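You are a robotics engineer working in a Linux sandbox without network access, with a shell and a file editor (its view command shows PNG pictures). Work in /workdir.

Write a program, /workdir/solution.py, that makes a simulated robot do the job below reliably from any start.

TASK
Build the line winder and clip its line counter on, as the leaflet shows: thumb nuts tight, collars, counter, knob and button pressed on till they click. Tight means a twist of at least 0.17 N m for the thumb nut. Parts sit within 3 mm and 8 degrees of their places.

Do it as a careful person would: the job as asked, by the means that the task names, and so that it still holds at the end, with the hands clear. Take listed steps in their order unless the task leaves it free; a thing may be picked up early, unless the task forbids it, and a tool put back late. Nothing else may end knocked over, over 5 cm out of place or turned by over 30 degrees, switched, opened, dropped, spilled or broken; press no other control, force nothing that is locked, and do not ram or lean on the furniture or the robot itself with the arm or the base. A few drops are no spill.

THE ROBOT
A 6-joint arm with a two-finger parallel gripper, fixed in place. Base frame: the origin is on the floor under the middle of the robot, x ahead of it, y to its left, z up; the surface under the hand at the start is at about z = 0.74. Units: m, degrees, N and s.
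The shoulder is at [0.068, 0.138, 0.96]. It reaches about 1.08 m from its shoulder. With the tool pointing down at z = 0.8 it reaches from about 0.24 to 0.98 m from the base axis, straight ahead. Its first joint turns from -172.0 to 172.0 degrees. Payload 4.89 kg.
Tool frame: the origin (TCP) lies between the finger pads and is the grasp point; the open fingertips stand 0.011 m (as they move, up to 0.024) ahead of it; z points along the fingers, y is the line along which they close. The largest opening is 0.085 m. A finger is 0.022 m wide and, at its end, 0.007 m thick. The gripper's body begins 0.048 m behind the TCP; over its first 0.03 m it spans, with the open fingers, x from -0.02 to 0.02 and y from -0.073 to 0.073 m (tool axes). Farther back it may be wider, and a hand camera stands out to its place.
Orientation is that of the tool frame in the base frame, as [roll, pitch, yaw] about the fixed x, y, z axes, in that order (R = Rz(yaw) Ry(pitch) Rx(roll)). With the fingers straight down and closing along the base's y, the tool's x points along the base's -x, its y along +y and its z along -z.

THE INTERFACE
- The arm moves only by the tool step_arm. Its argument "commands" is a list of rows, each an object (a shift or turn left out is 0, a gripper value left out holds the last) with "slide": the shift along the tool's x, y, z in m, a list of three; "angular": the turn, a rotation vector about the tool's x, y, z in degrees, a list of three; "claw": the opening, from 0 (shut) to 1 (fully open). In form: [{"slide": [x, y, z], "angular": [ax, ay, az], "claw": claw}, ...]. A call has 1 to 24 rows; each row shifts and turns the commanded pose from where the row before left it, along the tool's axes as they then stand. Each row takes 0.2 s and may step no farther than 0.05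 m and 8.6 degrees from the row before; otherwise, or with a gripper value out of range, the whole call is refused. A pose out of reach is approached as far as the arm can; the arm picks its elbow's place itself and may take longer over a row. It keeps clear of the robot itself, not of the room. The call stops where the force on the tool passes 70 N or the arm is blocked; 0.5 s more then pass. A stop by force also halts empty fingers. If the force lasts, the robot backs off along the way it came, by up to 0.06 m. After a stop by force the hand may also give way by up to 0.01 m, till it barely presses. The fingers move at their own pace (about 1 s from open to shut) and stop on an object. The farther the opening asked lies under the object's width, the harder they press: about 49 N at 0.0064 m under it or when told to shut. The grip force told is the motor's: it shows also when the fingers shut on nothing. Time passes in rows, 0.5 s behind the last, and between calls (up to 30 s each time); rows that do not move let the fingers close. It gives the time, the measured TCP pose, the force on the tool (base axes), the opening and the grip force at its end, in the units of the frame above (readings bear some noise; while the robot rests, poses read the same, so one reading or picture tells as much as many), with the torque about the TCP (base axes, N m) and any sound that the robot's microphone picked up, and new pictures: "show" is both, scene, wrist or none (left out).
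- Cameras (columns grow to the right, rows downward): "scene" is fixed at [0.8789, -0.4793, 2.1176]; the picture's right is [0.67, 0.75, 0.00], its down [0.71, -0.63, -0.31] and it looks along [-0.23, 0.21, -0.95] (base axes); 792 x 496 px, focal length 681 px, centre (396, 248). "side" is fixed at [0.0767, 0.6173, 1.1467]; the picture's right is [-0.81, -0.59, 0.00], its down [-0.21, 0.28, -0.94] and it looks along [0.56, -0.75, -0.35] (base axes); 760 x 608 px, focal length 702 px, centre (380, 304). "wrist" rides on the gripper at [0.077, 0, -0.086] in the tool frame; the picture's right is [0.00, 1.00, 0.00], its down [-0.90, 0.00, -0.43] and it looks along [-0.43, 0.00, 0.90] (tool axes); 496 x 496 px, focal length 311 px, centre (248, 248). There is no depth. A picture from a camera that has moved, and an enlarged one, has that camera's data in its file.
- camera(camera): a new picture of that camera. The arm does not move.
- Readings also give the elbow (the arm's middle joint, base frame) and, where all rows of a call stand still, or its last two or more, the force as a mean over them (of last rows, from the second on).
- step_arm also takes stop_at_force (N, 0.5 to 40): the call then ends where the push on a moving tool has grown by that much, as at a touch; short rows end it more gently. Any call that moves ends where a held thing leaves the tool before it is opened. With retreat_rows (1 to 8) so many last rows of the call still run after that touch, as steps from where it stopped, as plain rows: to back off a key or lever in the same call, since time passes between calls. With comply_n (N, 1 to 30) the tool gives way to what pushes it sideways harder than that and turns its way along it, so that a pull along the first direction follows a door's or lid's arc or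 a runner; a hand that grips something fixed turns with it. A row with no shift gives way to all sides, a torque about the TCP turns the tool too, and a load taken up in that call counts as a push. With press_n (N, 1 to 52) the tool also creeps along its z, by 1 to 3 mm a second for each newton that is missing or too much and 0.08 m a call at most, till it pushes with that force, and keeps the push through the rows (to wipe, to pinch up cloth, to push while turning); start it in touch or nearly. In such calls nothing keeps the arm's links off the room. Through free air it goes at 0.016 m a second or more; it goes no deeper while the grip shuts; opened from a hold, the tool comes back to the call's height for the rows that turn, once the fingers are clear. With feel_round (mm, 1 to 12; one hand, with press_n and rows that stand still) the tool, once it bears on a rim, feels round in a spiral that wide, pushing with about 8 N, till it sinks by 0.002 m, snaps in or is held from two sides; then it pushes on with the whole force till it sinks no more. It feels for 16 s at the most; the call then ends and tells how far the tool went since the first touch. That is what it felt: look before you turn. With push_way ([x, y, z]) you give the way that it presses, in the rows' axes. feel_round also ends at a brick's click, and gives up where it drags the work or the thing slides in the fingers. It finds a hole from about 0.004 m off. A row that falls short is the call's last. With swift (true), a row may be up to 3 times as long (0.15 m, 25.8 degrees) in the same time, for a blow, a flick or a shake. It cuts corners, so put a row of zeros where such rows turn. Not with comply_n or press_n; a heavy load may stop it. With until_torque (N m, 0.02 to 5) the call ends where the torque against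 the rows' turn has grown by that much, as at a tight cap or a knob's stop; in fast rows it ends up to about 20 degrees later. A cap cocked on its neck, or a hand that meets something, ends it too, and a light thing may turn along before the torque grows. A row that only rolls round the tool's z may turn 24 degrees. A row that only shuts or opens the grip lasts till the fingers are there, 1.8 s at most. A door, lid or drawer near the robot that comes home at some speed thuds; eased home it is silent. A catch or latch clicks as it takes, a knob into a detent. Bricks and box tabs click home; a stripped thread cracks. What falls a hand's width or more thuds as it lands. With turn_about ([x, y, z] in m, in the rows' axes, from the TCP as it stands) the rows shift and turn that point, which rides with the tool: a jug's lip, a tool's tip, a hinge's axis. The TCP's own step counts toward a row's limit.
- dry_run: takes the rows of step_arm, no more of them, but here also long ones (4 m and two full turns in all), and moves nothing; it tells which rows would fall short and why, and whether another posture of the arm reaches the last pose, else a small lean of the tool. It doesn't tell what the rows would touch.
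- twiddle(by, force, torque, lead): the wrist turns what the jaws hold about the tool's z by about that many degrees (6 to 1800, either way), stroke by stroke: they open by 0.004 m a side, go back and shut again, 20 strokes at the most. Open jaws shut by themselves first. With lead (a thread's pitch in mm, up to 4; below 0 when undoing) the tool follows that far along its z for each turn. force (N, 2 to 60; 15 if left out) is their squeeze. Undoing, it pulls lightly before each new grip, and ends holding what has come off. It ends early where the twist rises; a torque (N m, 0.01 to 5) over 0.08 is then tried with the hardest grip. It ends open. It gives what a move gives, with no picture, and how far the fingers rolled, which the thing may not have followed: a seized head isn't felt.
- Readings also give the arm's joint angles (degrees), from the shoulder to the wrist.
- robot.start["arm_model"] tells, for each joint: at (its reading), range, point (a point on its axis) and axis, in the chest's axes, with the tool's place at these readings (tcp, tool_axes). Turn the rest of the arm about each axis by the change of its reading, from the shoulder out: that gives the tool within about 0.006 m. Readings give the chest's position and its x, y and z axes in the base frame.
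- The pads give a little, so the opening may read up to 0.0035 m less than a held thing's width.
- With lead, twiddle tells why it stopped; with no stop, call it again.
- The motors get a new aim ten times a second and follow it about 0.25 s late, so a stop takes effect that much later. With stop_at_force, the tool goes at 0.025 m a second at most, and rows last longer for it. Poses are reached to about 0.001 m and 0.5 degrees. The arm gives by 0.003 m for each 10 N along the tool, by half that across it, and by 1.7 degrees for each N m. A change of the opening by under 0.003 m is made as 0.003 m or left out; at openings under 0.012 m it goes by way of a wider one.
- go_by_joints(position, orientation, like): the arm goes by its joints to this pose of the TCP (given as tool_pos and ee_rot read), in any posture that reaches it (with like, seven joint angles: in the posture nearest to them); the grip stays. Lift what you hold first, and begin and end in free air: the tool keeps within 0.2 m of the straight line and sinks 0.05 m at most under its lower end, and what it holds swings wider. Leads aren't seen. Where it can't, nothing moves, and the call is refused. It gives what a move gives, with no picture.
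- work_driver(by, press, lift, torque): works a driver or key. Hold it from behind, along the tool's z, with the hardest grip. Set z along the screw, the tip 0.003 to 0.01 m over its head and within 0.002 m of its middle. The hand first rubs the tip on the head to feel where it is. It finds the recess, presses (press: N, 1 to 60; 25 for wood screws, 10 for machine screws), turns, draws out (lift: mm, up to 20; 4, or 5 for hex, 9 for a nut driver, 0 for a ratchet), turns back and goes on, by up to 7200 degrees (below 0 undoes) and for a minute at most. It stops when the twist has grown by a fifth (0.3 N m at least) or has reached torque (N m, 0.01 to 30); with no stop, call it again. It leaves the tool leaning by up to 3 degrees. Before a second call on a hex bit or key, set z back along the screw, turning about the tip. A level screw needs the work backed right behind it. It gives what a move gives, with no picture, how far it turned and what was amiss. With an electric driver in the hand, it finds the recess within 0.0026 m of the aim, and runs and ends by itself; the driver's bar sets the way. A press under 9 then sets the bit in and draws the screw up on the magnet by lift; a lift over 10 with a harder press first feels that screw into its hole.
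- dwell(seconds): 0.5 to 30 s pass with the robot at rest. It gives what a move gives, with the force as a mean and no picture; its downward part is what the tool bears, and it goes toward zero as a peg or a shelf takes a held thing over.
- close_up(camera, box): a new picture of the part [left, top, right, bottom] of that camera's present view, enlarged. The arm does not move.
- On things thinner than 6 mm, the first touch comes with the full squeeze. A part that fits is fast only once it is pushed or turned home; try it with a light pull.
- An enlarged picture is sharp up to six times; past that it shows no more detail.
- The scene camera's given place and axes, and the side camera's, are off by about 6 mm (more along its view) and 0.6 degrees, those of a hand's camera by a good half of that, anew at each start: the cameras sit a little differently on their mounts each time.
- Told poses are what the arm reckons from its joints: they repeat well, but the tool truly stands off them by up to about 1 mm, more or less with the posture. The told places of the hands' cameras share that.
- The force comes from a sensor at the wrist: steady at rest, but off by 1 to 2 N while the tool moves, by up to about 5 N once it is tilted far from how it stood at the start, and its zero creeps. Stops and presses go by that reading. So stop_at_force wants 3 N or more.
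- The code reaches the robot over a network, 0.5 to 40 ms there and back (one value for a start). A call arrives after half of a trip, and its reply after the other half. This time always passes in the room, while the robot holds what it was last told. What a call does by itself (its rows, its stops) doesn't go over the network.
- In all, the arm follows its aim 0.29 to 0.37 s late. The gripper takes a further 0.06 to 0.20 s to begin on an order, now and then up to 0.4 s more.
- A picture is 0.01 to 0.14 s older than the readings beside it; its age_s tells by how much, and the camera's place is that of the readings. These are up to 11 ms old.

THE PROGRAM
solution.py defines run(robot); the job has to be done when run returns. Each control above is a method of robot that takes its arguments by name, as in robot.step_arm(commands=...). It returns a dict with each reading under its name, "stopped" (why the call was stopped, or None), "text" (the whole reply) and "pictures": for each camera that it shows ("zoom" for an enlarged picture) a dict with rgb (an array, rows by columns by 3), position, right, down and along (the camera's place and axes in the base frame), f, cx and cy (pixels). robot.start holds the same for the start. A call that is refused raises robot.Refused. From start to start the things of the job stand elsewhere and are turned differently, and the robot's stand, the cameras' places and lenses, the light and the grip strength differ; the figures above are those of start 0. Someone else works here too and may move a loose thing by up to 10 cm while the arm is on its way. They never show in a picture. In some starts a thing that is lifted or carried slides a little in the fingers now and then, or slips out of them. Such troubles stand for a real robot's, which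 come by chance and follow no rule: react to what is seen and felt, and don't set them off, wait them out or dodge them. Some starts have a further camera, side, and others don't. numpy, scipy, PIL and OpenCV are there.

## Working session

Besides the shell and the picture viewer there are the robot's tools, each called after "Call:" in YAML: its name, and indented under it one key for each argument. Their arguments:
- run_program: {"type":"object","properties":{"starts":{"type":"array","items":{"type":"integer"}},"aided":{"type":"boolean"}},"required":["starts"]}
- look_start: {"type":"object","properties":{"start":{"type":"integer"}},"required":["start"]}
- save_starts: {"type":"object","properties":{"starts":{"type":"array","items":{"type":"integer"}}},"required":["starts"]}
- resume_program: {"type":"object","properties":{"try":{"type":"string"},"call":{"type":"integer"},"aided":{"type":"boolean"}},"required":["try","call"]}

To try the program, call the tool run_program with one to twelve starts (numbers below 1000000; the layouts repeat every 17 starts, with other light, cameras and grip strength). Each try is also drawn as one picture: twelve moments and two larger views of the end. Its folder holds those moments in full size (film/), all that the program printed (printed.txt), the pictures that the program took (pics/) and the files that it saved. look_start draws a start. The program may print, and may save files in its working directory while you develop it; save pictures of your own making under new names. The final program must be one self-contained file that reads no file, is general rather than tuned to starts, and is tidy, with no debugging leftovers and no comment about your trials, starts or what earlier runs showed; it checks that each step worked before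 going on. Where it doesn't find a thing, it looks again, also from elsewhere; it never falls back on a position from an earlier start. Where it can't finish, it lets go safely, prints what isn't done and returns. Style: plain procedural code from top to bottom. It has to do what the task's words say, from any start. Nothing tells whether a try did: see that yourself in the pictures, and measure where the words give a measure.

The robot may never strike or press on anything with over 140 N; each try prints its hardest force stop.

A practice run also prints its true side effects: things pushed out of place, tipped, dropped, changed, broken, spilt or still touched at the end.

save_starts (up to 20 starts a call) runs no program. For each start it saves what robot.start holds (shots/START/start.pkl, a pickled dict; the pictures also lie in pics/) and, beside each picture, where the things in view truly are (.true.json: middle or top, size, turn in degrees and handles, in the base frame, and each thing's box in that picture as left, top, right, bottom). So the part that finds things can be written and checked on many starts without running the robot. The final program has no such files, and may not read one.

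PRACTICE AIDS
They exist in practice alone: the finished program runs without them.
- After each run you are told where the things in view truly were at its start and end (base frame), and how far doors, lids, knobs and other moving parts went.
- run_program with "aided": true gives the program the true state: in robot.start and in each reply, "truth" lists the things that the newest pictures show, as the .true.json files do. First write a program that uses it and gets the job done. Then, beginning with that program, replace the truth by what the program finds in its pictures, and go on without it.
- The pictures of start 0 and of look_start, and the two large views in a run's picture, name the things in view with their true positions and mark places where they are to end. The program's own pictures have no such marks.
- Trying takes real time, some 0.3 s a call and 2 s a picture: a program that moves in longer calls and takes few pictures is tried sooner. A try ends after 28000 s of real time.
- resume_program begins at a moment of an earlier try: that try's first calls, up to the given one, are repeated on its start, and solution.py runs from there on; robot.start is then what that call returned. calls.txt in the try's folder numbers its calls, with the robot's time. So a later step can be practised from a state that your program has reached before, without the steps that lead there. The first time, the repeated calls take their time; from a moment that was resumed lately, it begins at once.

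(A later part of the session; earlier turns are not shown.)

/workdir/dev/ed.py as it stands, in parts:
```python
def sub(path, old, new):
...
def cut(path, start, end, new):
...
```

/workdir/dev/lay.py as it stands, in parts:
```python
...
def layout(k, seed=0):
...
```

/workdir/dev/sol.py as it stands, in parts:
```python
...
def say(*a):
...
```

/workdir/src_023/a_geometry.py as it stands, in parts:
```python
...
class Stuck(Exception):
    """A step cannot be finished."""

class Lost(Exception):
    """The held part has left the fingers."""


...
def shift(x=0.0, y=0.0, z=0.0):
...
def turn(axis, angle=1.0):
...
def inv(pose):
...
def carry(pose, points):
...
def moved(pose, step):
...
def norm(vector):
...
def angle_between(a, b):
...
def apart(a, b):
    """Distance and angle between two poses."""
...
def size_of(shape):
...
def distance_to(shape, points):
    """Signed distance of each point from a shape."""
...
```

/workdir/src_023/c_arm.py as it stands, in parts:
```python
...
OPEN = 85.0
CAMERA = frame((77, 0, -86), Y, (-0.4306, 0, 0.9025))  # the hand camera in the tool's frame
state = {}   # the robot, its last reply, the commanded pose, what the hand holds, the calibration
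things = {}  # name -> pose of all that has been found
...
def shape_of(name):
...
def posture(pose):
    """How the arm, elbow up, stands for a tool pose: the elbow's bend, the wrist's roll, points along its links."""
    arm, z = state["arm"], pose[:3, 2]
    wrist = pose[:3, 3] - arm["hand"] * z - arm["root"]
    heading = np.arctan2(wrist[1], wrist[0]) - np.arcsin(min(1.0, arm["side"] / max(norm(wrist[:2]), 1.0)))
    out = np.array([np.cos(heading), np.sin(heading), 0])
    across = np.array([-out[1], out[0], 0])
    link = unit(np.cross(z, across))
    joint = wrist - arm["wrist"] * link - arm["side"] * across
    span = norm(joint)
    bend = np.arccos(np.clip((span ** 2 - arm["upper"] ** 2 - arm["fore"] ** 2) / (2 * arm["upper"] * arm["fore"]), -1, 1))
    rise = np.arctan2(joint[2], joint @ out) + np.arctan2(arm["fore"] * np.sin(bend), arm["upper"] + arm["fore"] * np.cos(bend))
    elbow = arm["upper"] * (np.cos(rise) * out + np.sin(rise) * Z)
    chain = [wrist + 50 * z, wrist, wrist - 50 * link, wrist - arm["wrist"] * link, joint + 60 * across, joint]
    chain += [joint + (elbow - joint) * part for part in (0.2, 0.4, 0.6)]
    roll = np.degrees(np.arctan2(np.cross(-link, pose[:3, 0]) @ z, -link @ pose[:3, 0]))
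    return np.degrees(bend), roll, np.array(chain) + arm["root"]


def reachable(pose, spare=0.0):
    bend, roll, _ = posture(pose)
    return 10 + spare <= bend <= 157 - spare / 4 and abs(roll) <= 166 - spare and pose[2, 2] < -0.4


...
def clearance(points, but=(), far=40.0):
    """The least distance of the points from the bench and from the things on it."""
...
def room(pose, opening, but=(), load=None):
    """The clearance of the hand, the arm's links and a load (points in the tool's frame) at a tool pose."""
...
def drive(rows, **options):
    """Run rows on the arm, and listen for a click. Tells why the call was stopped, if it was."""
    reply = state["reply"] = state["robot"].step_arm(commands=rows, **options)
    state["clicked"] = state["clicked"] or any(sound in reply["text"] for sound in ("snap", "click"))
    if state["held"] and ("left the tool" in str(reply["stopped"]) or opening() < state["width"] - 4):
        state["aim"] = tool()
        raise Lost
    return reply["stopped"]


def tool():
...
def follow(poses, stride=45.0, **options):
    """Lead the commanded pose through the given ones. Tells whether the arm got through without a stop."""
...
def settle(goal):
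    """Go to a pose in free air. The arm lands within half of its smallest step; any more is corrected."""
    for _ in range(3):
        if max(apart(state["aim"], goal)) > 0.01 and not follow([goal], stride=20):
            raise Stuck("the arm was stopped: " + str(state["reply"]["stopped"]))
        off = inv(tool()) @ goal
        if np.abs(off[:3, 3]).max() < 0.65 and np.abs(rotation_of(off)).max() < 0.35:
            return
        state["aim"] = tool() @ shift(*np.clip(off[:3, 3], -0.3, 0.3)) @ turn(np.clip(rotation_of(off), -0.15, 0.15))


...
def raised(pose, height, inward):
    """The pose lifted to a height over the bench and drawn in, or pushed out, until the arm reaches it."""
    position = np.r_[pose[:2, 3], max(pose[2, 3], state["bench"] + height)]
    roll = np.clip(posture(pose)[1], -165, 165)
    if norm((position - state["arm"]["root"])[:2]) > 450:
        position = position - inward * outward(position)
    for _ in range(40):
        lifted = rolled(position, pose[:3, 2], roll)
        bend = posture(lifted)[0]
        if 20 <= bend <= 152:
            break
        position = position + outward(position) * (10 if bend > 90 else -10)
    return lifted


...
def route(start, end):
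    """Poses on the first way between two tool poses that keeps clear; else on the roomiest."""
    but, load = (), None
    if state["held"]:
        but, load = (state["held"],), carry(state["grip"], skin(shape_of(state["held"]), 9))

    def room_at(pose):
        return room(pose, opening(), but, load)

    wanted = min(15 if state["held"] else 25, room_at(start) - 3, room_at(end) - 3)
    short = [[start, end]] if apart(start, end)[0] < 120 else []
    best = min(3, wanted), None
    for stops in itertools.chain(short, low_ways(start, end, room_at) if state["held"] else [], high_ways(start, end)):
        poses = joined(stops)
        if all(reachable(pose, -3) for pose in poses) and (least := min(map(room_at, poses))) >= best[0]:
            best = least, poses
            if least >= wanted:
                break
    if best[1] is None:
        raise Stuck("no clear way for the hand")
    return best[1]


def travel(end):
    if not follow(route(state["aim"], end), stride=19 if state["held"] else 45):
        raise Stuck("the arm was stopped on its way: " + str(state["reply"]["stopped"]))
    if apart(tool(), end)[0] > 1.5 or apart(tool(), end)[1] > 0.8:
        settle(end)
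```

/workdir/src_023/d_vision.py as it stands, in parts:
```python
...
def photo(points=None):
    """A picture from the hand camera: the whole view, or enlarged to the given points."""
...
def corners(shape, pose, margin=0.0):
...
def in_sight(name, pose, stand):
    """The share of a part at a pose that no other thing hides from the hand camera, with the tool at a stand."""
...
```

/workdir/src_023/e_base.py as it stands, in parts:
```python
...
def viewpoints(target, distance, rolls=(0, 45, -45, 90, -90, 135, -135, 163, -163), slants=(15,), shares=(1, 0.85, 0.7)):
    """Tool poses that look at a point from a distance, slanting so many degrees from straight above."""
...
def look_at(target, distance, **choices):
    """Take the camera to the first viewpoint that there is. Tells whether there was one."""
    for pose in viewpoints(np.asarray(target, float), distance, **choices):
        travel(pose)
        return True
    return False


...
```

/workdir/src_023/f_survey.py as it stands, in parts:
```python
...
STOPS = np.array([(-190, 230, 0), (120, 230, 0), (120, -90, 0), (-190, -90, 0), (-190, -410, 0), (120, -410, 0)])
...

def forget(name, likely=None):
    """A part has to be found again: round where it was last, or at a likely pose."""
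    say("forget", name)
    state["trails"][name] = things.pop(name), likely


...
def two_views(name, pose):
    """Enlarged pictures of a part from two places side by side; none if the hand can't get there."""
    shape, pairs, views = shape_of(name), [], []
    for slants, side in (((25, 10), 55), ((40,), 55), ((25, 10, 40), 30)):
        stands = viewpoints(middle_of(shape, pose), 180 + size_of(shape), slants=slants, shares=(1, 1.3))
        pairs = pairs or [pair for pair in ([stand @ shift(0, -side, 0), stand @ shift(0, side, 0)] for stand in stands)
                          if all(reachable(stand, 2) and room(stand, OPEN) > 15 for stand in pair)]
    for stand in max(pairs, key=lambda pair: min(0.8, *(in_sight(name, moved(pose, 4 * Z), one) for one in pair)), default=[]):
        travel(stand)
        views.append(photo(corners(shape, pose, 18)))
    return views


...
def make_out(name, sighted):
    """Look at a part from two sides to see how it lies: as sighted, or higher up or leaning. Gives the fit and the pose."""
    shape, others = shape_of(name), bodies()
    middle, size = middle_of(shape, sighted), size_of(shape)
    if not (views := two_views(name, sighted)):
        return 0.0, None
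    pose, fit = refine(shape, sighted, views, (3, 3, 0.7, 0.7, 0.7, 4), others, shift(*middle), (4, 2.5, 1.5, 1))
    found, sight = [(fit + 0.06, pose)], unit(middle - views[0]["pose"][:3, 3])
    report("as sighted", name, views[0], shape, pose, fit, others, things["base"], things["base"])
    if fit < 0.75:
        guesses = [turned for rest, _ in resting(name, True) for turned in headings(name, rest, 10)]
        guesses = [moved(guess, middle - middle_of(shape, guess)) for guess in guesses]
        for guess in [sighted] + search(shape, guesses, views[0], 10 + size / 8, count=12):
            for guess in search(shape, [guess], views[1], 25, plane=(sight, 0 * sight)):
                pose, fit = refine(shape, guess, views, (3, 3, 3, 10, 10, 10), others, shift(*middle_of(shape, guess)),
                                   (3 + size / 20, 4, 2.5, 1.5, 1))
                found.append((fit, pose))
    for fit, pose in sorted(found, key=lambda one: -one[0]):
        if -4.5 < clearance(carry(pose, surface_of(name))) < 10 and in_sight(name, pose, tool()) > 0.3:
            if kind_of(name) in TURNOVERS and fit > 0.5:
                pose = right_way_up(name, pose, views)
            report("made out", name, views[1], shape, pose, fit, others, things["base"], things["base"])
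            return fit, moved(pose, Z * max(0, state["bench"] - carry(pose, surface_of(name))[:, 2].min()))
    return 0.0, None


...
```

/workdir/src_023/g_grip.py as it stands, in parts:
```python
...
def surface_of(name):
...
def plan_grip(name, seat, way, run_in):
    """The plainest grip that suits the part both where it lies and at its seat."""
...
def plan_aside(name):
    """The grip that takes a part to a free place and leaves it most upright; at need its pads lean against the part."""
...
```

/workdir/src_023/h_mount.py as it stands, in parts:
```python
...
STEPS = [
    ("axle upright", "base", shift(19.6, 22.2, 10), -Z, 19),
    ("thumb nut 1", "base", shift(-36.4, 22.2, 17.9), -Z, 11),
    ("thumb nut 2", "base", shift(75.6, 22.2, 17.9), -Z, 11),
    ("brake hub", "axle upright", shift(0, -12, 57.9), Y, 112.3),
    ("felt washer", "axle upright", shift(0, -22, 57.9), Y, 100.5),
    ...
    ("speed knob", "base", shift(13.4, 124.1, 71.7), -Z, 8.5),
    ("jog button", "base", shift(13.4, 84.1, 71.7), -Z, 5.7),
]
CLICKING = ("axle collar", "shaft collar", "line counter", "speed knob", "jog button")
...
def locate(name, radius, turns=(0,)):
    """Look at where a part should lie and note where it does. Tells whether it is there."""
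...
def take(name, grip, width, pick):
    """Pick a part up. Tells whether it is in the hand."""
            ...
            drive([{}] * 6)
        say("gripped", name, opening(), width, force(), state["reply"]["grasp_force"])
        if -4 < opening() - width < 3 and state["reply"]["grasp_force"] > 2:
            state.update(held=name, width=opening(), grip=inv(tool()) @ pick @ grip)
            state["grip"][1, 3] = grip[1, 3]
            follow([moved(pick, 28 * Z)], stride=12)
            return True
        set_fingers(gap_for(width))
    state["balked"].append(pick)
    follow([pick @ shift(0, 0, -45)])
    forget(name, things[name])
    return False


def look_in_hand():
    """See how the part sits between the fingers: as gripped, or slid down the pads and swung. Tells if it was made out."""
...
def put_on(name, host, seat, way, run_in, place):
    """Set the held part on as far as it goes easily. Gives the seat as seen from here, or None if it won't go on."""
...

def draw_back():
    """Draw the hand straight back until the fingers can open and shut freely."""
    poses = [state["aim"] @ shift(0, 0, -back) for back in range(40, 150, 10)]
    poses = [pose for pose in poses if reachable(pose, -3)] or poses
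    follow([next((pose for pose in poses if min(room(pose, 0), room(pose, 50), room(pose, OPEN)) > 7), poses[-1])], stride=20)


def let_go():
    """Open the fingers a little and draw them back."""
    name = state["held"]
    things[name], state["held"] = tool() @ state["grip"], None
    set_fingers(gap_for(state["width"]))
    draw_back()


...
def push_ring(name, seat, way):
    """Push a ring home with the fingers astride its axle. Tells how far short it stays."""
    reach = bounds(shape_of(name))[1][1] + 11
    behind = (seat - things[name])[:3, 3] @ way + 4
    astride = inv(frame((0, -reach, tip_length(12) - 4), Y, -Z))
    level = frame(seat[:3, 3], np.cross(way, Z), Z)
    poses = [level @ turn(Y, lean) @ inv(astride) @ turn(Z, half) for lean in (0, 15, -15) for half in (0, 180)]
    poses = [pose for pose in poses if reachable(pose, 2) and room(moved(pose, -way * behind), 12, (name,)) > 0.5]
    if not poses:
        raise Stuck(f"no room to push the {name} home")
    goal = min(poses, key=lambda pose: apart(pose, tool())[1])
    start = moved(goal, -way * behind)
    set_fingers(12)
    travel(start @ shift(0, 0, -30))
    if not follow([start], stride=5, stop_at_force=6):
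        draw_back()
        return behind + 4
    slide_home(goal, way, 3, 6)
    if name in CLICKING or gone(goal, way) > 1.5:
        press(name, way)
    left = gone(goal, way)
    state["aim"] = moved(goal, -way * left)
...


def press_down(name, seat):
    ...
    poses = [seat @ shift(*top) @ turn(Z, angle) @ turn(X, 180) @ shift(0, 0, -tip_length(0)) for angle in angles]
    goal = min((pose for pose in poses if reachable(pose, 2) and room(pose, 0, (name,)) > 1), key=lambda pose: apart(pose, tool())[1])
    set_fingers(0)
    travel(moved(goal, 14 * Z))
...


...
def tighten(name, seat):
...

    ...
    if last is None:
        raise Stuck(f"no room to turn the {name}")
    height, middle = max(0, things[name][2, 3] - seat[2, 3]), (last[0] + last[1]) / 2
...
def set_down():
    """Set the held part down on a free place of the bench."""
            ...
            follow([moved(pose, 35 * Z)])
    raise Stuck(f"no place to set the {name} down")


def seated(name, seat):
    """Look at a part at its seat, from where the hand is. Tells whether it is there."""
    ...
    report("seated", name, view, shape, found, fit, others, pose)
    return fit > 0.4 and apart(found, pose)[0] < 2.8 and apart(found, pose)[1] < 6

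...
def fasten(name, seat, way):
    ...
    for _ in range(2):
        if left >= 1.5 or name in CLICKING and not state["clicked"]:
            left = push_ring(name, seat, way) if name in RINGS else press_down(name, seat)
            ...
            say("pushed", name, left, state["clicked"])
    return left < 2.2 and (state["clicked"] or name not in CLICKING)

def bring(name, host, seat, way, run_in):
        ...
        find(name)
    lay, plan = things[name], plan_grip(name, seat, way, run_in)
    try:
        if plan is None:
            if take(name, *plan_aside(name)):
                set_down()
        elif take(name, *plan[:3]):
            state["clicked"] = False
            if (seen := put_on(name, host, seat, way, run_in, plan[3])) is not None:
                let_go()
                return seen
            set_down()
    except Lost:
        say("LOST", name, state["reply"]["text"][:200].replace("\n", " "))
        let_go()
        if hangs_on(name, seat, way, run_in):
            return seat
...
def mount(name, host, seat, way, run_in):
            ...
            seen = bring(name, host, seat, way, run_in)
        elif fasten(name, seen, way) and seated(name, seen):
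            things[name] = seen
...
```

View /workdir/m0.png

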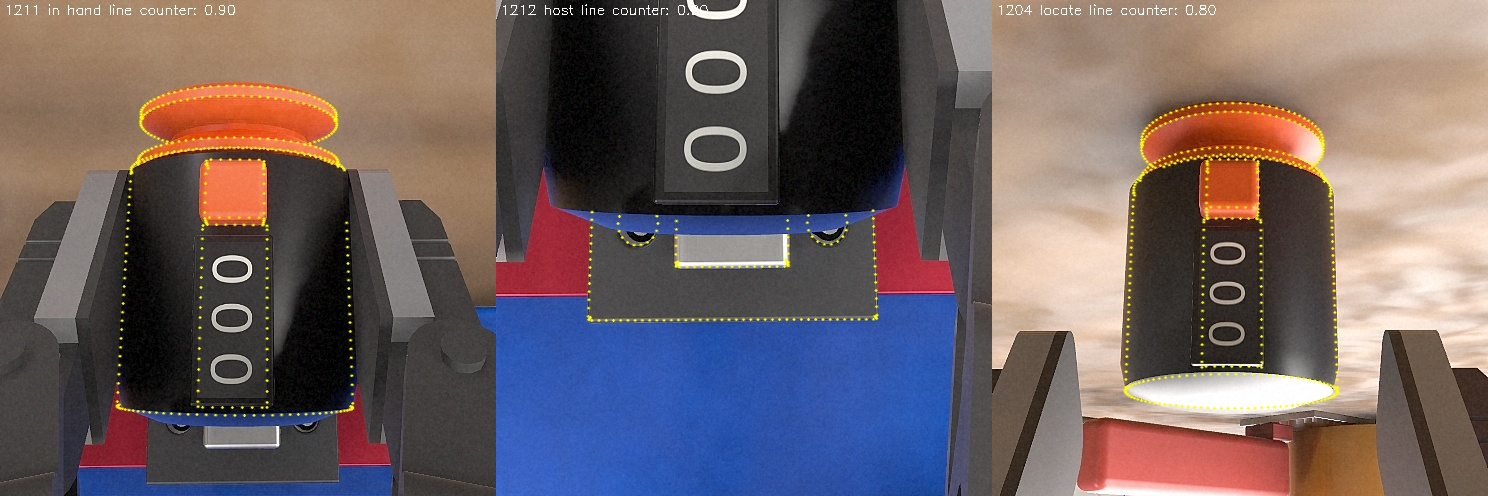

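```bash
cd /workdir && awk '{n=substr($1,2)+0} n>=1030 && n<=1915' runs/023_start88/say.txt | grep -v -E "identify|comb|as sighted|made out|ways up" | cut -c1-150 | head -70
```

```text
[1061] locate axle collar fit 0.72 [-0.35 -0.47  0.04] [-0.02 -0.01  6.23]
[1066] gripped axle collar 27.2 26.8 [1.6 0.9 2.1] 40.9
[1068] LOST axle collar time: 1761.4 tool_pos: [0.7247, 0.2595, 0.7944] ee_rot: [144.9, 22.7, -91.5] force: [1.1, -0.3, 0.3] ft_torque: [0.05, 0.04, 0
[1070] forget axle collar
[1083] locate axle collar fit 0.90 [-2.44 -0.27  0.22] [-0.   -0.04  5.55]
[1086] gripped axle collar 26.8 26.8 [-1.2 -0.7 -0.6] 40.4
[1089] in hand axle collar fit 0.97 [0.21 0.1  0.04] [ 0.   -1.01 -0.19]
[1090] host axle collar fit 0.20 [-0.51  0.   -0.  ] [ 0.    0.   -0.01]
[1092] early touch 3.64
[1095] in hand axle collar fit 0.97 [ 0.24 -0.09  0.03] [-0.   -0.15 -0.14]
[1096] host axle collar fit 0.22 [-0.21  0.15 -0.01] [-0.    0.   -0.04]
[1098] early touch 3.14
[1104] forget axle collar
[1112] locate axle collar fit 0.85 [-0.13  0.62  0.06] [0.   0.01 0.08]
[1117] gripped axle collar 26.8 26.8 [-0.1 -0.4  1.6] 40.7
[1120] in hand axle collar fit 0.86 [ 0.05 -0.27 -0.01] [ 0.   -0.09 -0.04]
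[1121] host axle collar fit 0.19 [-0.37  0.26  0.04] [-0.    0.   -0.02]
[1123] early touch 1.47
[1126] in hand axle collar fit 0.85 [ 0.21  0.15 -0.04] [ 0.   -0.07 -0.03]
[1127] host axle collar fit 0.21 [-0.36 -0.02 -0.01] [0.   0.   0.01]
[1129] early touch 1.66
[1135] forget axle collar
[1143] locate axle collar fit 0.87 [-0.34  0.24  0.01] [ 0.    0.   -0.31]
[1146] gripped axle collar 26.8 26.8 [-0.2 -0.8  1.9] 41.0
[1149] in hand axle collar fit 0.85 [ 1.48 -0.33  0.01] [ 0.   -0.27 -0.02]
[1150] host axle collar fit 0.21 [-0.34 -0.01 -0.01] [-0.    0.   -0.01]
[1155] try 0 0 in -3.87 [23.29 -0.42 -1.35] [0.2  0.38 0.18] [ 0.8 -0.9  1.3]
[1160] try 1 0 in -4.02 [23.43 -0.56 -1.35] [0.2  0.48 0.28] [ 0.5 -1.3  1.6]
[1163] try -1 0 in -3.38 [22.79 -0.49 -1.76] [0.3  0.18 0.28] [ 1.  -1.7  3.2]
[1168] try 0 1 in -3.87 [23.29  0.29 -1.35] [ 0.2   0.48 -0.02] [ 0.2 -0.8  1.5]
[1173] try 0 -1 in -3.94 [23.36 -1.06 -1.45] [-0.2   0.48 -0.02] [-0.8 -0.4  1.5]
[1177] in hand axle collar fit 0.85 [-0.11 -0.01 -0.05] [ 0.   -0.19 -0.01]
[1178] host axle collar fit 0.25 [-0.37 -0.38 -0.05] [ 0.   -0.    0.01]
[1183] try 0 0 in -5.14 [24.56 -0.11 -0.96] [0.1  0.19 0.09] [-0.3 -0.1  1.8]
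[1188] try 1 1 in -5.36 [24.77  0.39 -0.75] [0.4  0.39 0.19] [-0.6 -0.6  1.6]
[1193] try -1 -1 in -3.38 [22.8  -1.31 -1.58] [-0.1  -0.01  0.19] [ 0.5 -2.6  2. ]
[1198] try 1 -1 in -5.08 [24.49 -1.31 -0.86] [-0.1  -0.01  0.19] [ 0.2 -0.1  1.1]
[1201] try -1 1 in -3.38 [22.8   0.81 -1.38] [-0.    0.29  0.19] [ 0.7 -1.6  3.4]
[1206] try 2 0 in -4.72 [24.14 -0.39 -1.16] [-0.1   0.29  0.19] [-0.8 -0.6  2.3]
[1211] try -2 0 in -2.1 [21.54  0.25 -2.79] [ 0.   -0.01 -0.21] [ 1.  -2.8  2.4]
[1217] forget axle collar
[1225] locate axle collar fit 0.85 [-0.35  0.44  0.05] [0.   0.01 0.05]
[1230] gripped axle collar 26.8 26.8 [-0.2 -0.4  1.5] 40.7
[1233] in hand axle collar fit 0.85 [ 0.03 -0.27 -0.01] [ 0.   -0.11  0.  ]
[1234] host axle collar fit 0.28 [-0.69 -0.21 -0.03] [ 0.   -0.   -0.01]
[1239] try 0 0 in -2.0 [21.4  -0.27 -1.58] [ 0.1   0.01 -0.05] [ 0.  -1.2  5.5]
[1244] try 1 0 in -3.41 [22.81 -0.56 -0.87] [ 0.    0.41 -0.05] [-0.3 -0.7  1.1]
[1248] try -1 0 in -0.94 [20.34  0.22 -2.18] [ 0.1  -0.19 -0.05] [ 0.7 -2.6  1.9]
[1253] try 0 1 in -3.13 [22.53  1.   -1.08] [ 0.2  -0.19  0.05] [-0.8  0.7  4.7]
[1256] try 0 -1 in -3.48 [22.88 -0.49 -1.07] [-0.    0.21  0.05] [-1.9 -0.4  2.9]
[1260] in hand axle collar fit 0.86 [ 0.15 -0.04 -0.02] [ 0.   -0.08  0.01]
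[1261] host axle collar fit 0.22 [-0.04 -0.05 -0.  ] [0.   0.   0.01]
[1266] try 0 0 in -3.32 [22.72  0.09 -0.94] [-0.    0.23  0.09] [-0.8 -0.2  4.6]
[1271] try 1 1 in -3.74 [23.14  0.93 -0.73] [0.4  0.23 0.19] [-0.3 -1.   2.4]
[1274] try -1 -1 in -1.48 [20.88 -1.47 -2.14] [-0.   -0.07  0.09] [ 1.1 -2.   2.4]
[1279] try 1 -1 in -4.73 [24.13 -0.91 -0.63] [-0.    0.43  0.19] [ 0.6 -0.2  0.7]
[1284] try -1 1 in -1.48 [20.88  0.8  -1.64] [-0.    0.03  0.19] [ 1.3 -2.4  2. ]
[1289] try 2 0 in -5.37 [24.77  0.15 -0.33] [-0.    0.53  0.19] [-0.2 -0.7  1.6]
[1293] try -2 0 in 0.22 [19.19 -0.47 -3.85] [ 0.1  -0.07 -0.21] [ 1.  -2.4  2.2]
[1299] forget axle collar
[1314] locate axle collar fit 0.84 [-0.13 -0.32  0.01] [ 0.    0.   -1.35]
[1318] gripped axle collar 27.2 26.8 [-0.5 -0.4  1.5] 40.9
[1321] in hand axle collar fit 0.85 [ 0.37 -0.46  0.04] [ 0.   -0.05 -0.  ]
[1322] host axle collar fit 0.28 [-0.08  0.09  0.01] [-0. -0. -0.]
[1327] try 0 0 in -2.27 [21.67 -0.12 -1.13] [-0.    0.18  0.05] [ 0.  -1.2  2.1]
[1332] try 1 0 in -3.34 [22.74 -0.19 -0.72] [0.2  0.58 0.05] [-0.5 -0.9  1.4]
[1336] try -1 0 in -1.29 [20.69 -0.12 -2.33] [0.3  0.08 0.15] [ 1.5 -2.2  2.6]
[1340] try 0 1 in -1.0 [20.4   1.15 -2.03] [ 0.3  -0.02  0.15] [ 1.  -1.5  2.5]
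[1343] try 0 -1 in -2.13 [21.53 -0.69 -1.12] [0.3  0.08 0.05] [ 0.4 -2.1  3.3]
[1346] in hand axle collar fit 0.83 [-0.11  0.3  -0.04] [-0.   -0.1   0.05]
```

```bash
cd /workdir && cat > /tmp/e1.py <<'E'
import sys; sys.path.insert(0,'dev')
from ed import *
c='src/c_arm.py'; h='src/h_mount.py'; f='src/f_survey.py'; a='src/a_geometry.py'; b='src/b_parts.py'
sub(a,'''class Lost(Exception):''','''class Blocked(Stuck):
    """The hand cannot get to a pose."""


class Lost(Exception):''')
sub(c,'''the elbow's bend, the wrist's roll, points along its links."""''','''the elbow's bend, the wrist's roll, points along its links,
    the upper arm's rise."""''')
sub(c,'''np.array(chain) + arm["root"]
''','''np.array(chain) + arm["root"], np.degrees(rise)
''')
sub(c,'''    bend, roll, _ = posture(pose)
    return 10 + spare <= bend <= 157 - spare / 4 and abs(roll) <= 166 - spare and pose[2, 2] < -0.4''','''    bend, roll, _, rise = posture(pose)
    return 10 + spare <= bend <= 157 - spare / 4 and abs(roll) <= 166 - spare and rise <= 101 - spare and pose[2, 2] < -0.4''')
sub(c,'''    return reply["stopped"]
''','''    return reply["stopped"] or "out of reach" in reply["text"] and "out of reach"
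''')
sub(c,'''            raise Stuck("the arm was stopped: " + str(state["reply"]["stopped"]))''','''            raise Blocked("the arm was stopped")''')
sub(c,'''        bend = posture(lifted)[0]
        if 20 <= bend <= 152:''','''        bend, _, _, rise = posture(lifted)
        if 20 <= bend <= 152 and rise < 100:''')
sub(c,'''raise Stuck("no clear way for the hand")''','''raise Blocked("there is no clear way for the hand")''')
sub(c,'''    if not follow(route(state["aim"], end), stride=19 if state["held"] else 45):
        raise Stuck("the arm was stopped on its way: " + str(state["reply"]["stopped"]))
''','''    """Take the hand to a pose; if it is stopped on its way, try once more from higher up."""
    stride = 19 if state["held"] else 45
    if not follow(route(state["aim"], end), stride):
        follow([moved(state["aim"], 40 * Z)], 10)
        if not follow(route(state["aim"], end), stride / 2):
            raise Blocked("the arm was stopped on its way")
''')
cut(h,'def draw_back():','def let_go():','''def draw_back():
    """Draw the hand straight back, and up if that is not enough, until the fingers can open and shut freely."""
    def free(pose):
        return min(room(pose, 0), room(pose, 50), room(pose, OPEN)) > 7

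    poses = [state["aim"] @ shift(0, 0, -back) for back in range(40, 150, 10)]
    poses = [pose for pose in poses if reachable(pose, -3)] or poses[:1]
    follow([next(filter(free, poses), poses[-1])], stride=20)
    if not free(state["aim"]):
        with contextlib.suppress(Blocked):
            travel(raised(state["aim"], 180, 30))


''')
sub(h,'''shift(13.4, 84.1, 71.7), -Z, 5.7)''','''shift(13.4, 84.1, 73), -Z, 5.7)''')
sub(h,'''    return left < 2.2 and (state["clicked"] or name not in CLICKING)''','''    return state["clicked"] and left < 3 if name in CLICKING else left < 2.2''')
sub(h,'''        if left >= 1.5 or name in CLICKING and not state["clicked"]:''','''        if left >= 2.5 or not (state["clicked"] if name in CLICKING else left < 1.5):''')
sub(h,'''def seated(name, seat):''','''def seated(name, seat, way):''')
sub(h,'''    return fit > 0.4 and apart(found, pose)[0] < 2.8 and apart(found, pose)[1] < 6''','''    return fit > 0.4 and abs((found - pose)[:3, 3] @ way) < 2.8 and apart(found, pose)[0] < 4 and apart(found, pose)[1] < 6''')
sub(h,'''seated(name, seen):''','''seated(name, seen, way):''')
sub(f,'''        if -4.5 < clearance(carry(pose, surface_of(name))) < 10 and in_sight(name, pose, tool()) > 0.3:''','''        points = carry(pose, surface_of(name))
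        if clearance(points, pushable) > -5.5 and clearance(points) < 10 and in_sight(name, pose, tool()) > 0.3:''')
sub(f,'''            return fit, moved(pose, Z * max(0, state["bench"] - carry(pose, surface_of(name))[:, 2].min()))''','''            return fit, moved(pose, Z * max(0, state["bench"] - carry(pose, surface_of(name))[:, 2].min()))''')
sub(f,'''    for fit, pose in sorted(found, key=lambda one: -one[0]):
        points''','''    pushable = [other for other in loose() if size_of(shape_of(other)) < 0.7 * size]
    for fit, pose in sorted(found, key=lambda one: -one[0]):
        points''')
sub(f,'''def forget(name, likely=None):''','''def loose():
    """The parts that have been found and are not mounted yet."""
    return [step[0] for step in STEPS if step[0] in things and step[0] not in state["mounted"]]


def forget(name, likely=None):''')
sub(h,'''    state["balked"].append(pick)
    follow([pick @ shift(0, 0, -45)])
    forget(name, things[name])
''','''    state["balked"].append(pick)
    follow([pick @ shift(0, 0, -45)])
    for other in loose():
        if other != name and distance_to(shape_of(other), carry(inv(things[other]), [pick[:3, 3]]))[0] < 45:
            locate(other, 14)
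    forget(name, things[name])
''')
E
python3 /tmp/e1.py && grep -n "posture(" src/*.py | grep -v "\[1\]\|\[2\]" ; grep -h "host jog button\|host speed knob" runs/02[0-3]_*/say.txt 2>/dev/null | cut -d' ' -f2- | sort | head -44; python3 dev/mo.py 3 496 020 70:686 2>/dev/null; grep -n "host jog" runs/020_start7[0-2]/say.txt
```

```text
src/c_arm.py:65:def posture(pose):
src/c_arm.py:86:    bend, roll, _, rise = posture(pose)
src/c_arm.py:203:        bend, _, _, rise = posture(lifted)
host jog button fit 0.86 [-0.35  0.64 -0.39] [ 0.01 -0.01  0.18]
host jog button fit 0.87 [-0.25 -0.41 -0.46] [-0.02  0.04 -0.04]
host jog button fit 0.88 [-0.02 -0.43 -0.32] [-0.04  0.05 -0.05]
host jog button fit 0.89 [-0.15 -0.12 -0.23] [-0.02  0.02  0.05]
host jog button fit 0.89 [-0.35  0.11 -0.41] [-0.01  0.01  0.2 ]
host jog button fit 0.89 [-0.37  0.1  -0.13] [0.   0.   0.04]
host jog button fit 0.90 [ 0.17  0.17 -0.24] [0.01 0.   0.12]
host jog button fit 0.90 [-0.07 -0.24 -0.4 ] [0.   0.   0.13]
host jog button fit 0.90 [-0.25  0.1   0.03] [-0.01  0.01 -0.07]
host jog button fit 0.90 [-0.46  0.16 -0.37] [0.01 0.   0.11]
host jog button fit 0.91 [-0.08 -0.13 -0.11] [-0.02  0.03  0.01]
host jog button fit 0.91 [-0.2   0.16 -0.26] [ 0.   -0.01  0.15]
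host jog button fit 0.92 [ 0.21  0.48 -0.17] [-0.03  0.04  0.06]
host jog button fit 0.92 [-0.19 -0.18 -0.05] [-0.01  0.01  0.04]
host jog button fit 0.92 [-0.36  0.29  0.08] [-0.05  0.03  0.01]
host jog button fit 0.92 [-0.39 -0.07 -0.03] [-0.02  0.02  0.01]
host jog button fit 0.93 [-0.1   0.16 -0.08] [-0.06  0.06 -0.02]
host jog button fit 0.93 [-0.33  0.43  0.03] [-0.03  0.03  0.01]
host jog button fit 0.94 [-0.31  0.02 -0.34] [-0.02  0.02  0.08]
host jog button fit 1.00 [-0.    0.07 -0.24] [-0.    0.    0.05]
host speed knob fit 0.91 [-0.46  0.4   0.21] [-0.03  0.   -0.  ]
host speed knob fit 0.91 [-0.49  0.48  0.3 ] [-0.02  0.    0.03]
host speed knob fit 0.91 [-0.59  0.36  0.23] [-0.03  0.   -0.  ]
host speed knob fit 0.92 [-0.45  0.43  0.29] [-0.01  0.   -0.02]
host speed knob fit 0.93 [-0.02 -0.01  0.25] [0.13 0.   0.15]
host speed knob fit 0.93 [-0.56  0.58  0.26] [-0.05  0.   -0.04]
host speed knob fit 0.95 [ 0.    0.52 -0.02] [0.07 0.   0.18]
host speed knob fit 0.95 [-0.31  0.32 -0.03] [0.12 0.   0.19]
host speed knob fit 0.96 [-0.18  0.49 -0.  ] [0.1 0.  0.1]
host speed knob fit 0.96 [-0.28  0.38  0.34] [ 0.13 -0.    0.13]
host speed knob fit 0.96 [-0.29  0.49  0.56] [0.11 0.01 0.19]
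host speed knob fit 0.96 [-0.37  0.44 -0.03] [0.16 0.01 0.17]
host speed knob fit 0.96 [-0.44  0.21 -0.13] [0.03 0.   0.18]
host speed knob fit 0.96 [-0.58 -0.11  0.17] [0.15 0.01 0.12]
host speed knob fit 0.96 [0.13 0.1  0.17] [0.13 0.   0.22]
host speed knob fit 0.97 [-0.23  0.32  0.13] [0.15 0.02 0.12]
host speed knob fit 0.97 [-0.45  0.3  -0.12] [0.12 0.01 0.14]
host speed knob fit 0.97 [-0.58  0.05 -0.18] [0.03 0.   0.04]
host speed knob fit 0.97 [-0.59  0.11 -0.16] [0.04 0.01 0.04]
host speed knob fit 0.97 [-0.59  0.32  0.1 ] [0.07 0.   0.17]
host speed knob fit 0.97 [-0.78  0.64  0.  ] [0.08 0.   0.1 ]
host speed knob fit 0.97 [0.03 0.09 0.14] [0.14 0.   0.17]
host speed knob fit 0.98 [-0.23 -0.09  0.06] [-0.08 -0.   -0.16]
host speed knob fit 0.99 [-0.32  0.02 -0.2 ] [-0.05  0.   -0.11]
runs/020_start70/say.txt:303:[684] host jog button fit 0.89 [-0.37  0.1  -0.13] [0.   0.   0.04]
runs/020_start72/say.txt:337:[736] host jog button fit 0.94 [-0.31  0.02 -0.34] [-0.02  0.02  0.08]
```

```bash
cd /workdir && for r in runs/02[013]_*; do grep -h -A6 "host jog button" $r/say.txt | grep try | awk '{printf "(%s,%s)%s ", $3,$4,$6}'; echo -n " | knob: "; grep -h -A6 "host speed knob" $r/say.txt | grep try | awk '{printf "(%s,%s)%s ", $3,$4,$6}'; echo; done 2>/dev/null | grep "("; python3 dev/pick.py 3 496 020_start70:683,684,703 020_start72:735,736,759
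```

```text
(0,0)3.67  | knob: (0,0)-0.73 (1,0)3.37 
(0,0)3.08  | knob: (0,0)3.75 
(0,0)-1.36 (1,0)3.34  | knob: (0,0)4.32 
(0,0)-1.35 (1,0)3.25  | knob: (0,0)-0.13 (1,0)-0.33 (-1,0)-0.23 (0,1)-0.13 (0,-1)-0.03 (0,0)0.32 (1,1)0.32 (-1,-1)0.72 (1,-1)0.32 (-1,1)0.52 (2,0)0.62 (0,0)-1.46 (1,0)4.14 
(0,0)-1.14 (1,0)3.56  | knob: (0,0)3.39 
(0,0)-1.12 (1,0)3.38  | knob: (0,0)3.99 
(0,0)3.84  | knob: (0,0)3.29 
(0,0)3.37  | knob: (0,0)4.48 
(0,0)3.5  | knob: (0,0)-0.52 (1,0)3.68 
(0,0)-0.75 (1,0)3.95  | knob: (0,0)3.22 
(0,0)-1.06 (1,0)3.54  | knob: 
(0,0)-0.54 (1,0)3.66  | knob: (0,0)-0.05 (1,0)3.85 
(0,0)-1.55 (1,0)3.45  | knob: (0,0)-0.48 (1,0)0.02 (-1,0)-0.48 (0,1)-1.18 (0,-1)-0.28 (0,0)3.99 
 | knob: (0,0)4.19 
(0,0)-1.14 (1,0)3.46  | knob: (0,0)-1.24 (1,0)4.36 
(0,0)-0.81 (1,0)3.69  | knob: 
 | knob: (0,0)3.64 
(0,0)-2.2 (1,0)2.7  | knob: (0,0)-1.97 (1,0)3.73 
(0,0)-0.87 (1,0)3.43  | knob: (0,0)-1.34 (1,0)4.16 
(0,0)-1.09 (1,0)3.31  | knob: (0,0)4.21 
```

View /workdir/m0.png

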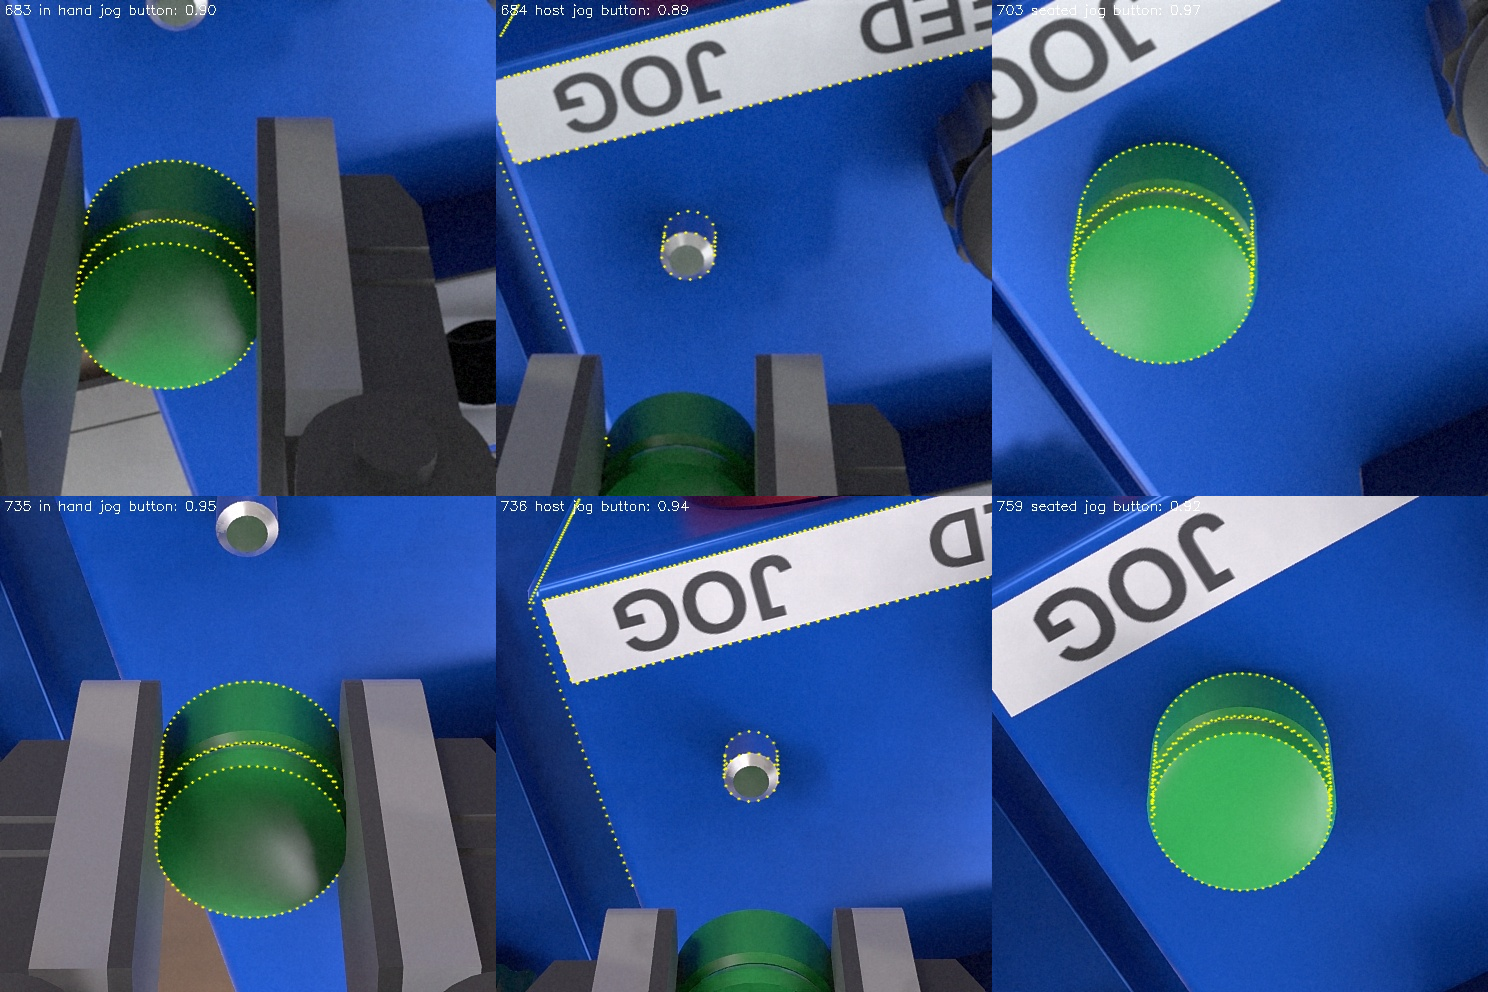

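```bash
cd /workdir && python3 - <<'E'
import re,glob,collections
T=collections.defaultdict(collections.Counter)
for f in sorted(glob.glob('runs/02[013]_*/say.txt')):
    name=None;seq=[]
    for l in open(f):
        if m:=re.match(r'\[\d+\] host (.*) fit',l): name=m[1]
        if m:=re.match(r'\[\d+\] try (\S+) (\S+) in (\S+)',l):
            seq.append(1)
            if float(m[3])>2.3: T[name][(m[1],m[2],len(seq)>5)]+=1; seq=[]
        if 'DONE' in l or 'STUCK' in l: seq=[]
for k,v in T.items(): print(k,' '.join(f"{a},{b}{'*' if c else ''}:{n}" for (a,b,c),n in v.most_common()))
E
```

```text
axle upright 0,0:20
thumb nut 1 0,0:16 1,0:1
thumb nut 2 0,0:15 0,0*:3
brake hub 0,0:17
felt washer 0,0:17 2,0*:1
braid spool 0,0:25
brass spacer 0,0:16 -1,0:3
axle collar 0,0:13 -1,0:3 1,0:2
drive disc 0,0:20
take-up spool 0,0:18 1,0:1 -1,0:1
shaft collar 0,0:14 -1,0:5 -1,-1*:1
counter rail 0,0:18
thumb nut 3 0,0:11 1,0:3 0,0*:1 2,0*:1
thumb nut 4 0,0:16 0,0*:1
counter shoe 0,0:18
line counter 0,0:17 1,0:1
tool block 0,0:17 1,0:3
line guide 0,0:16
speed knob 0,0:10 1,0:6 1,0*:1 0,0*:1
jog button 1,0:13 0,0:5
```

```bash
cd /workdir && cat > /tmp/e2.py <<'E'
import sys; sys.path.insert(0,'dev')
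from ed import *
c='src/c_arm.py'; h='src/h_mount.py'; f='src/f_survey.py'; e='src/e_base.py'
cut(h,'    lay, plan = things[name], plan_grip','    except Lost:\n        say("LOST"','''    lay, plan = things[name], plan_grip(name, seat, way, run_in)
    grip, width, pick = plan[:3] if plan else plan_aside(name)
    try:
        with contextlib.suppress(Blocked):
            state["clicked"] = False
            if not take(name, grip, width, pick):
                return None
            if plan and (seen := put_on(name, host, seat, way, run_in, plan[3])) is not None:
                let_go()
                return seen
        if state["held"]:
            set_down()
        else:
            state["balked"].append(pick)
''')
sub(e,'''    for pose in viewpoints(np.asarray(target, float), distance, **choices):
        travel(pose)
        return True
''','''    for pose in itertools.islice(viewpoints(np.asarray(target, float), distance, **choices), 3):
        with contextlib.suppress(Blocked):
            travel(pose)
            return True
''')
sub(f,'''    for stand in max(pairs, key=lambda pair: min(0.8, *(in_sight(name, moved(pose, 4 * Z), one) for one in pair)), default=[]):
        travel(stand)
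        views.append(photo(corners(shape, pose, 18)))
    return views
''','''    with contextlib.suppress(Blocked):
        for stand in max(pairs, key=lambda pair: min(0.8, *(in_sight(name, moved(pose, 4 * Z), one) for one in pair)), default=[]):
            travel(stand)
            views.append(photo(corners(shape, pose, 18)))
    return views
''')
sub(f,'''from two places side by side; none if the hand can't get there."""''','''from two places side by side; fewer if the hand can't get there."""''')
sub(f,'''    if not (views := two_views(name, sighted)):''','''    if len(views := two_views(name, sighted)) < 2:''')
sub(h,'''    goal = min((pose for pose in poses if reachable(pose, 2) and room(pose, 0, (name,)) > 1), key=lambda pose: apart(pose, tool())[1])
''','''    poses = [pose for pose in poses if reachable(pose, 2) and room(pose, 0, (name,)) > 1]
    if not poses:
        raise Stuck(f"there is no room to press the {name} home")
    goal = min(poses, key=lambda pose: apart(pose, tool())[1])
''')
sub(h,'f"no room to push the','f"there is no room to push the')
sub(h,'f"no room to turn the','f"there is no room to turn the')
sub(h,'f"no place to set the','f"there is no place to set the')
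E
python3 /tmp/e2.py && dev/res.sh none && cd dev && (timeout 500 python3 o10.py 1 0 1 2 3 4 5 6 7 8 > /tmp/a.txt & timeout 500 python3 o10.py 1 9 10 11 12 13 14 15 16 > /tmp/b.txt; wait; cat /tmp/a.txt /tmp/b.txt | cut -c1-330)
```

```text
2011 solution.py
CK, LAST = None, 20
0 8s line counter: ASIDE w48.6 tilt0 at[-191. -207.] True
1 3s felt washer 15/0 w35.4; line counter 39/45 w48.6
2 4s line counter 54/30 w48.6
3 4s line counter 39/45 w48.6
4 4s felt washer 15/0 w35.4; line counter 54/30 w48.6
5 4s line counter 39/45 w48.6; tool block 15/15 w23.7
6 6s axle upright 15/15 w31.7; brake hub 15/0 w43.7; felt washer 30/0 w35.4; axle collar 15/0 w26.8; thumb nut 3 15/15 w23.6; counter shoe: ASIDE w15.6 tilt0 at[ 216. -299.] True; line counter: ASIDE w48.6 tilt0 at[-165. -284.] True
7 4s felt washer 15/0 w35.4; line counter 39/45 w48.6
8 4s brake hub 15/0 w43.7; felt washer 15/0 w35.4; line counter 39/45 w48.6
9 8s felt washer 15/0 w35.4; line counter 39/45 w48.6
10 5s line counter: ASIDE w48.6 tilt84 at[ 200. -301.] True
11 4s felt washer 15/0 w35.4; counter shoe 45/45 w41.7; line counter 39/45 w48.6
12 4s felt washer 15/0 w35.4; line counter 54/30 w48.6
13 4s brake hub 15/0 w43.7; felt washer 15/0 w35.4
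14 4s line counter 54/30 w48.6
15 4s line counter 39/45 w48.6; jog button 15/15 w16.3
16 7s line counter: ASIDE w50.3 tilt0 at[ 182. -443.] True; tool block 15/15 w37.7
```

```bash
cd /workdir/dev && cat lay.py | head -40; cat > o24.py <<'E'
from lay import *
for k in range(17):
    layout(k,1); keep={n:things[n] for n in ('base',)}; things.clear(); things.update(keep); things['leaflet']=things['base']@shift(150,50,0)@turn(Y,28.6)
    state['reply']=dict(grip_width=.085)
    out=[]
    for stop in STOPS:
        t=carry(things['base'],stop); p=next(viewpoints(t,480,slants=(5,20,35)),None)
        out.append('--' if p is None else f"{norm((p@CAMERA)[:3,3]-t):.0f}/{posture(p)[1]:.0f}/{angle_between(p[:3,2],-Z):.0f}")
    n=sum(next(viewpoints(carry(things["base"], (x, y, 45 if y > 0 else 10)),d,rolls=(r,),slants=(s,25,10)),None) is not None for x,y,r,d,s in ((-10, 0, 0, 340, 15), (10, 95, 40, 200, 35), (-45, -65, 85, 220, 20),(0, 90, 160, 200, 20), (-20, -40, 160, 300, 35), (0, 95, -80, 260, 15),(-40, -60, -160, 240, 20), (-20, 60, -120, 190, 30)))
    print(k,np.round(things['base'][:2,3]),out,n)
E
python3 o24.py
```

```text
import sys; sys.path.insert(0,'/workdir/dev')
from o3 import *
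import sol, json
sol.say=lambda *a: None
class R: pass
def layout(k, seed=0):
    R.start=pickle.load(open(f'/workdir/shots/{k}/start.pkl','rb')); begin(R)
    T=json.load(open(f'/workdir/shots/{k}/pics/000_scene.true.json'))['things']
    def P(t,dy=0): return shift(*np.array(t['centre'][:2])*1000,740)@turn(Z,t['yaw']+dy)
    g={t['name']:t for t in T}
    ar=P(g['braid spool'])@shift(-2.85,-47.3,0); base=ar@shift(-55.2,389.9,0)
    things['base']=base; things['axle rack']=ar; things['shaft rack']=base@shift(-92,267,0)
    for r in RACKED: things.update({p:things[r]@q for p,q in RACKED[r].items()})
    things['leaflet']=base@shift(150,0,0)@turn(Y,28.6)
    things['axle upright']=P(g['axle upright'],-90)@shift(0,50.3,0)
    things['counter rail']=P(g['counter rail'],90); things['tool block']=P(g['tool block'],90)
    things['counter shoe']=P(g['counter shoe'],90)@shift(7.4,0,0)
    c=g['clip-on line counter']; rests=resting('line counter')
    things['line counter']=P(c,90)@rests[0 if c['centre'][2]>.764 else 1+(k+seed)%2][0]
    for n,t in enumerate([t for t in T if t['name']=='thumb nut']): things[f'thumb nut {n+1}']=P(t)
    rng=np.random.default_rng(k+100*seed)
    for n in ('thumb nut 1','thumb nut 2','thumb nut 3','thumb nut 4','speed knob','jog button'):
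        while n not in things:
            p=base@shift(rng.uniform(-300,140),rng.uniform(-300,300),0)
            if clearance(carry(p,skin(shape_of(n),5))+[0,0,30],far=60)>0 and min(distance_to(s,carry(inv(q),[p[:3,3]+[0,0,5]]))[0] for q,s in bodies())>18: things[n]=p
    return T
if __name__=='__main__':
  for k in range(17):
    layout(k); b=things['base']; out=[]
    for tgt,d,kw in [((130,-20,0),480,dict(rolls=(163, -163, 135, -135, 90, -90), slants=(25, 40)))]+[(s,480,dict(slants=(5,20,35))) for s in STOPS]:
        p=next(viewpoints(carry(b,tgt),d,**kw),None)
        out.append('none' if p is None else f"{norm((p@CAMERA)[:3,3]-carry(b,tgt)):.0f}/{angle_between((p@CAMERA)[:3,3]-carry(b,tgt),Z):.0f}/{posture(p)[1]:.0f}")
    print(k,np.round(b[:2,3]),out)
0 [572. -79.] ['480/145/5', '480/0/10', '480/-0/10', '480/145/5', '480/0/10', '480/85/10'] 8
1 [602. 348.] ['480/0/10', '480/41/10', '480/85/10', '480/0/10', '480/-0/10', '480/-0/19'] 8
2 [567. 313.] ['480/-0/10', '480/-0/10', '480/0/10', '480/0/10', '480/0/10', '480/162/10'] 8
3 [532. 348.] ['480/-0/10', '480/-0/10', '480/-0/10', '480/0/10', '480/-0/10', '480/132/10'] 8
4 [602. 419.] ['480/-0/10', '480/85/10', '480/85/10', '480/0/10', '480/-0/10', '480/0/19'] 8
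5 [567. 383.] ['480/-0/10', '480/41/10', '480/41/10', '480/-0/10', '480/0/10', '480/0/5'] 8
6 [638. 454.] ['480/-0/10', '480/132/10', '480/132/10', '480/0/10', '480/0/10', '480/-0/19'] 8
7 [602. 419.] ['480/0/10', '480/85/10', '480/85/10', '480/0/10', '480/0/10', '480/0/19'] 8
8 [638. 313.] ['480/0/10', '480/41/10', '480/85/10', '480/-0/10', '480/-0/10', '480/0/19'] 8
9 [602. 278.] ['480/0/10', '480/0/10', '480/41/10', '480/0/10', '480/-0/10', '480/0/5'] 8
10 [567. 313.] ['480/0/10', '480/-0/10', '480/0/10', '480/0/10', '480/-0/10', '480/162/10'] 8
11 [722. -79.] ['480/-0/10', '480/85/10', '480/85/10', '480/0/10', '480/0/10', '480/0/5'] 8
12 [602. 277.] ['480/0/10', '480/-0/10', '480/41/10', '480/0/10', '480/0/10', '480/0/5'] 8
13 [638. 313.] ['480/0/10', '480/41/10', '480/85/10', '480/-0/10', '480/-0/10', '480/0/19'] 8
14 [567. 454.] ['480/-0/10', '480/86/10', '480/85/10', '480/0/10', '480/0/10', '480/0/5'] 8
15 [ 572. -129.] ['480/127/19', '480/0/10', '480/-0/10', '480/-0/10', '480/0/10', '480/132/10'] 8
16 [ 572. -229.] ['480/129/19', '480/0/10', '480/0/10', '480/-0/10', '480/0/10', '480/-0/5'] 8
```

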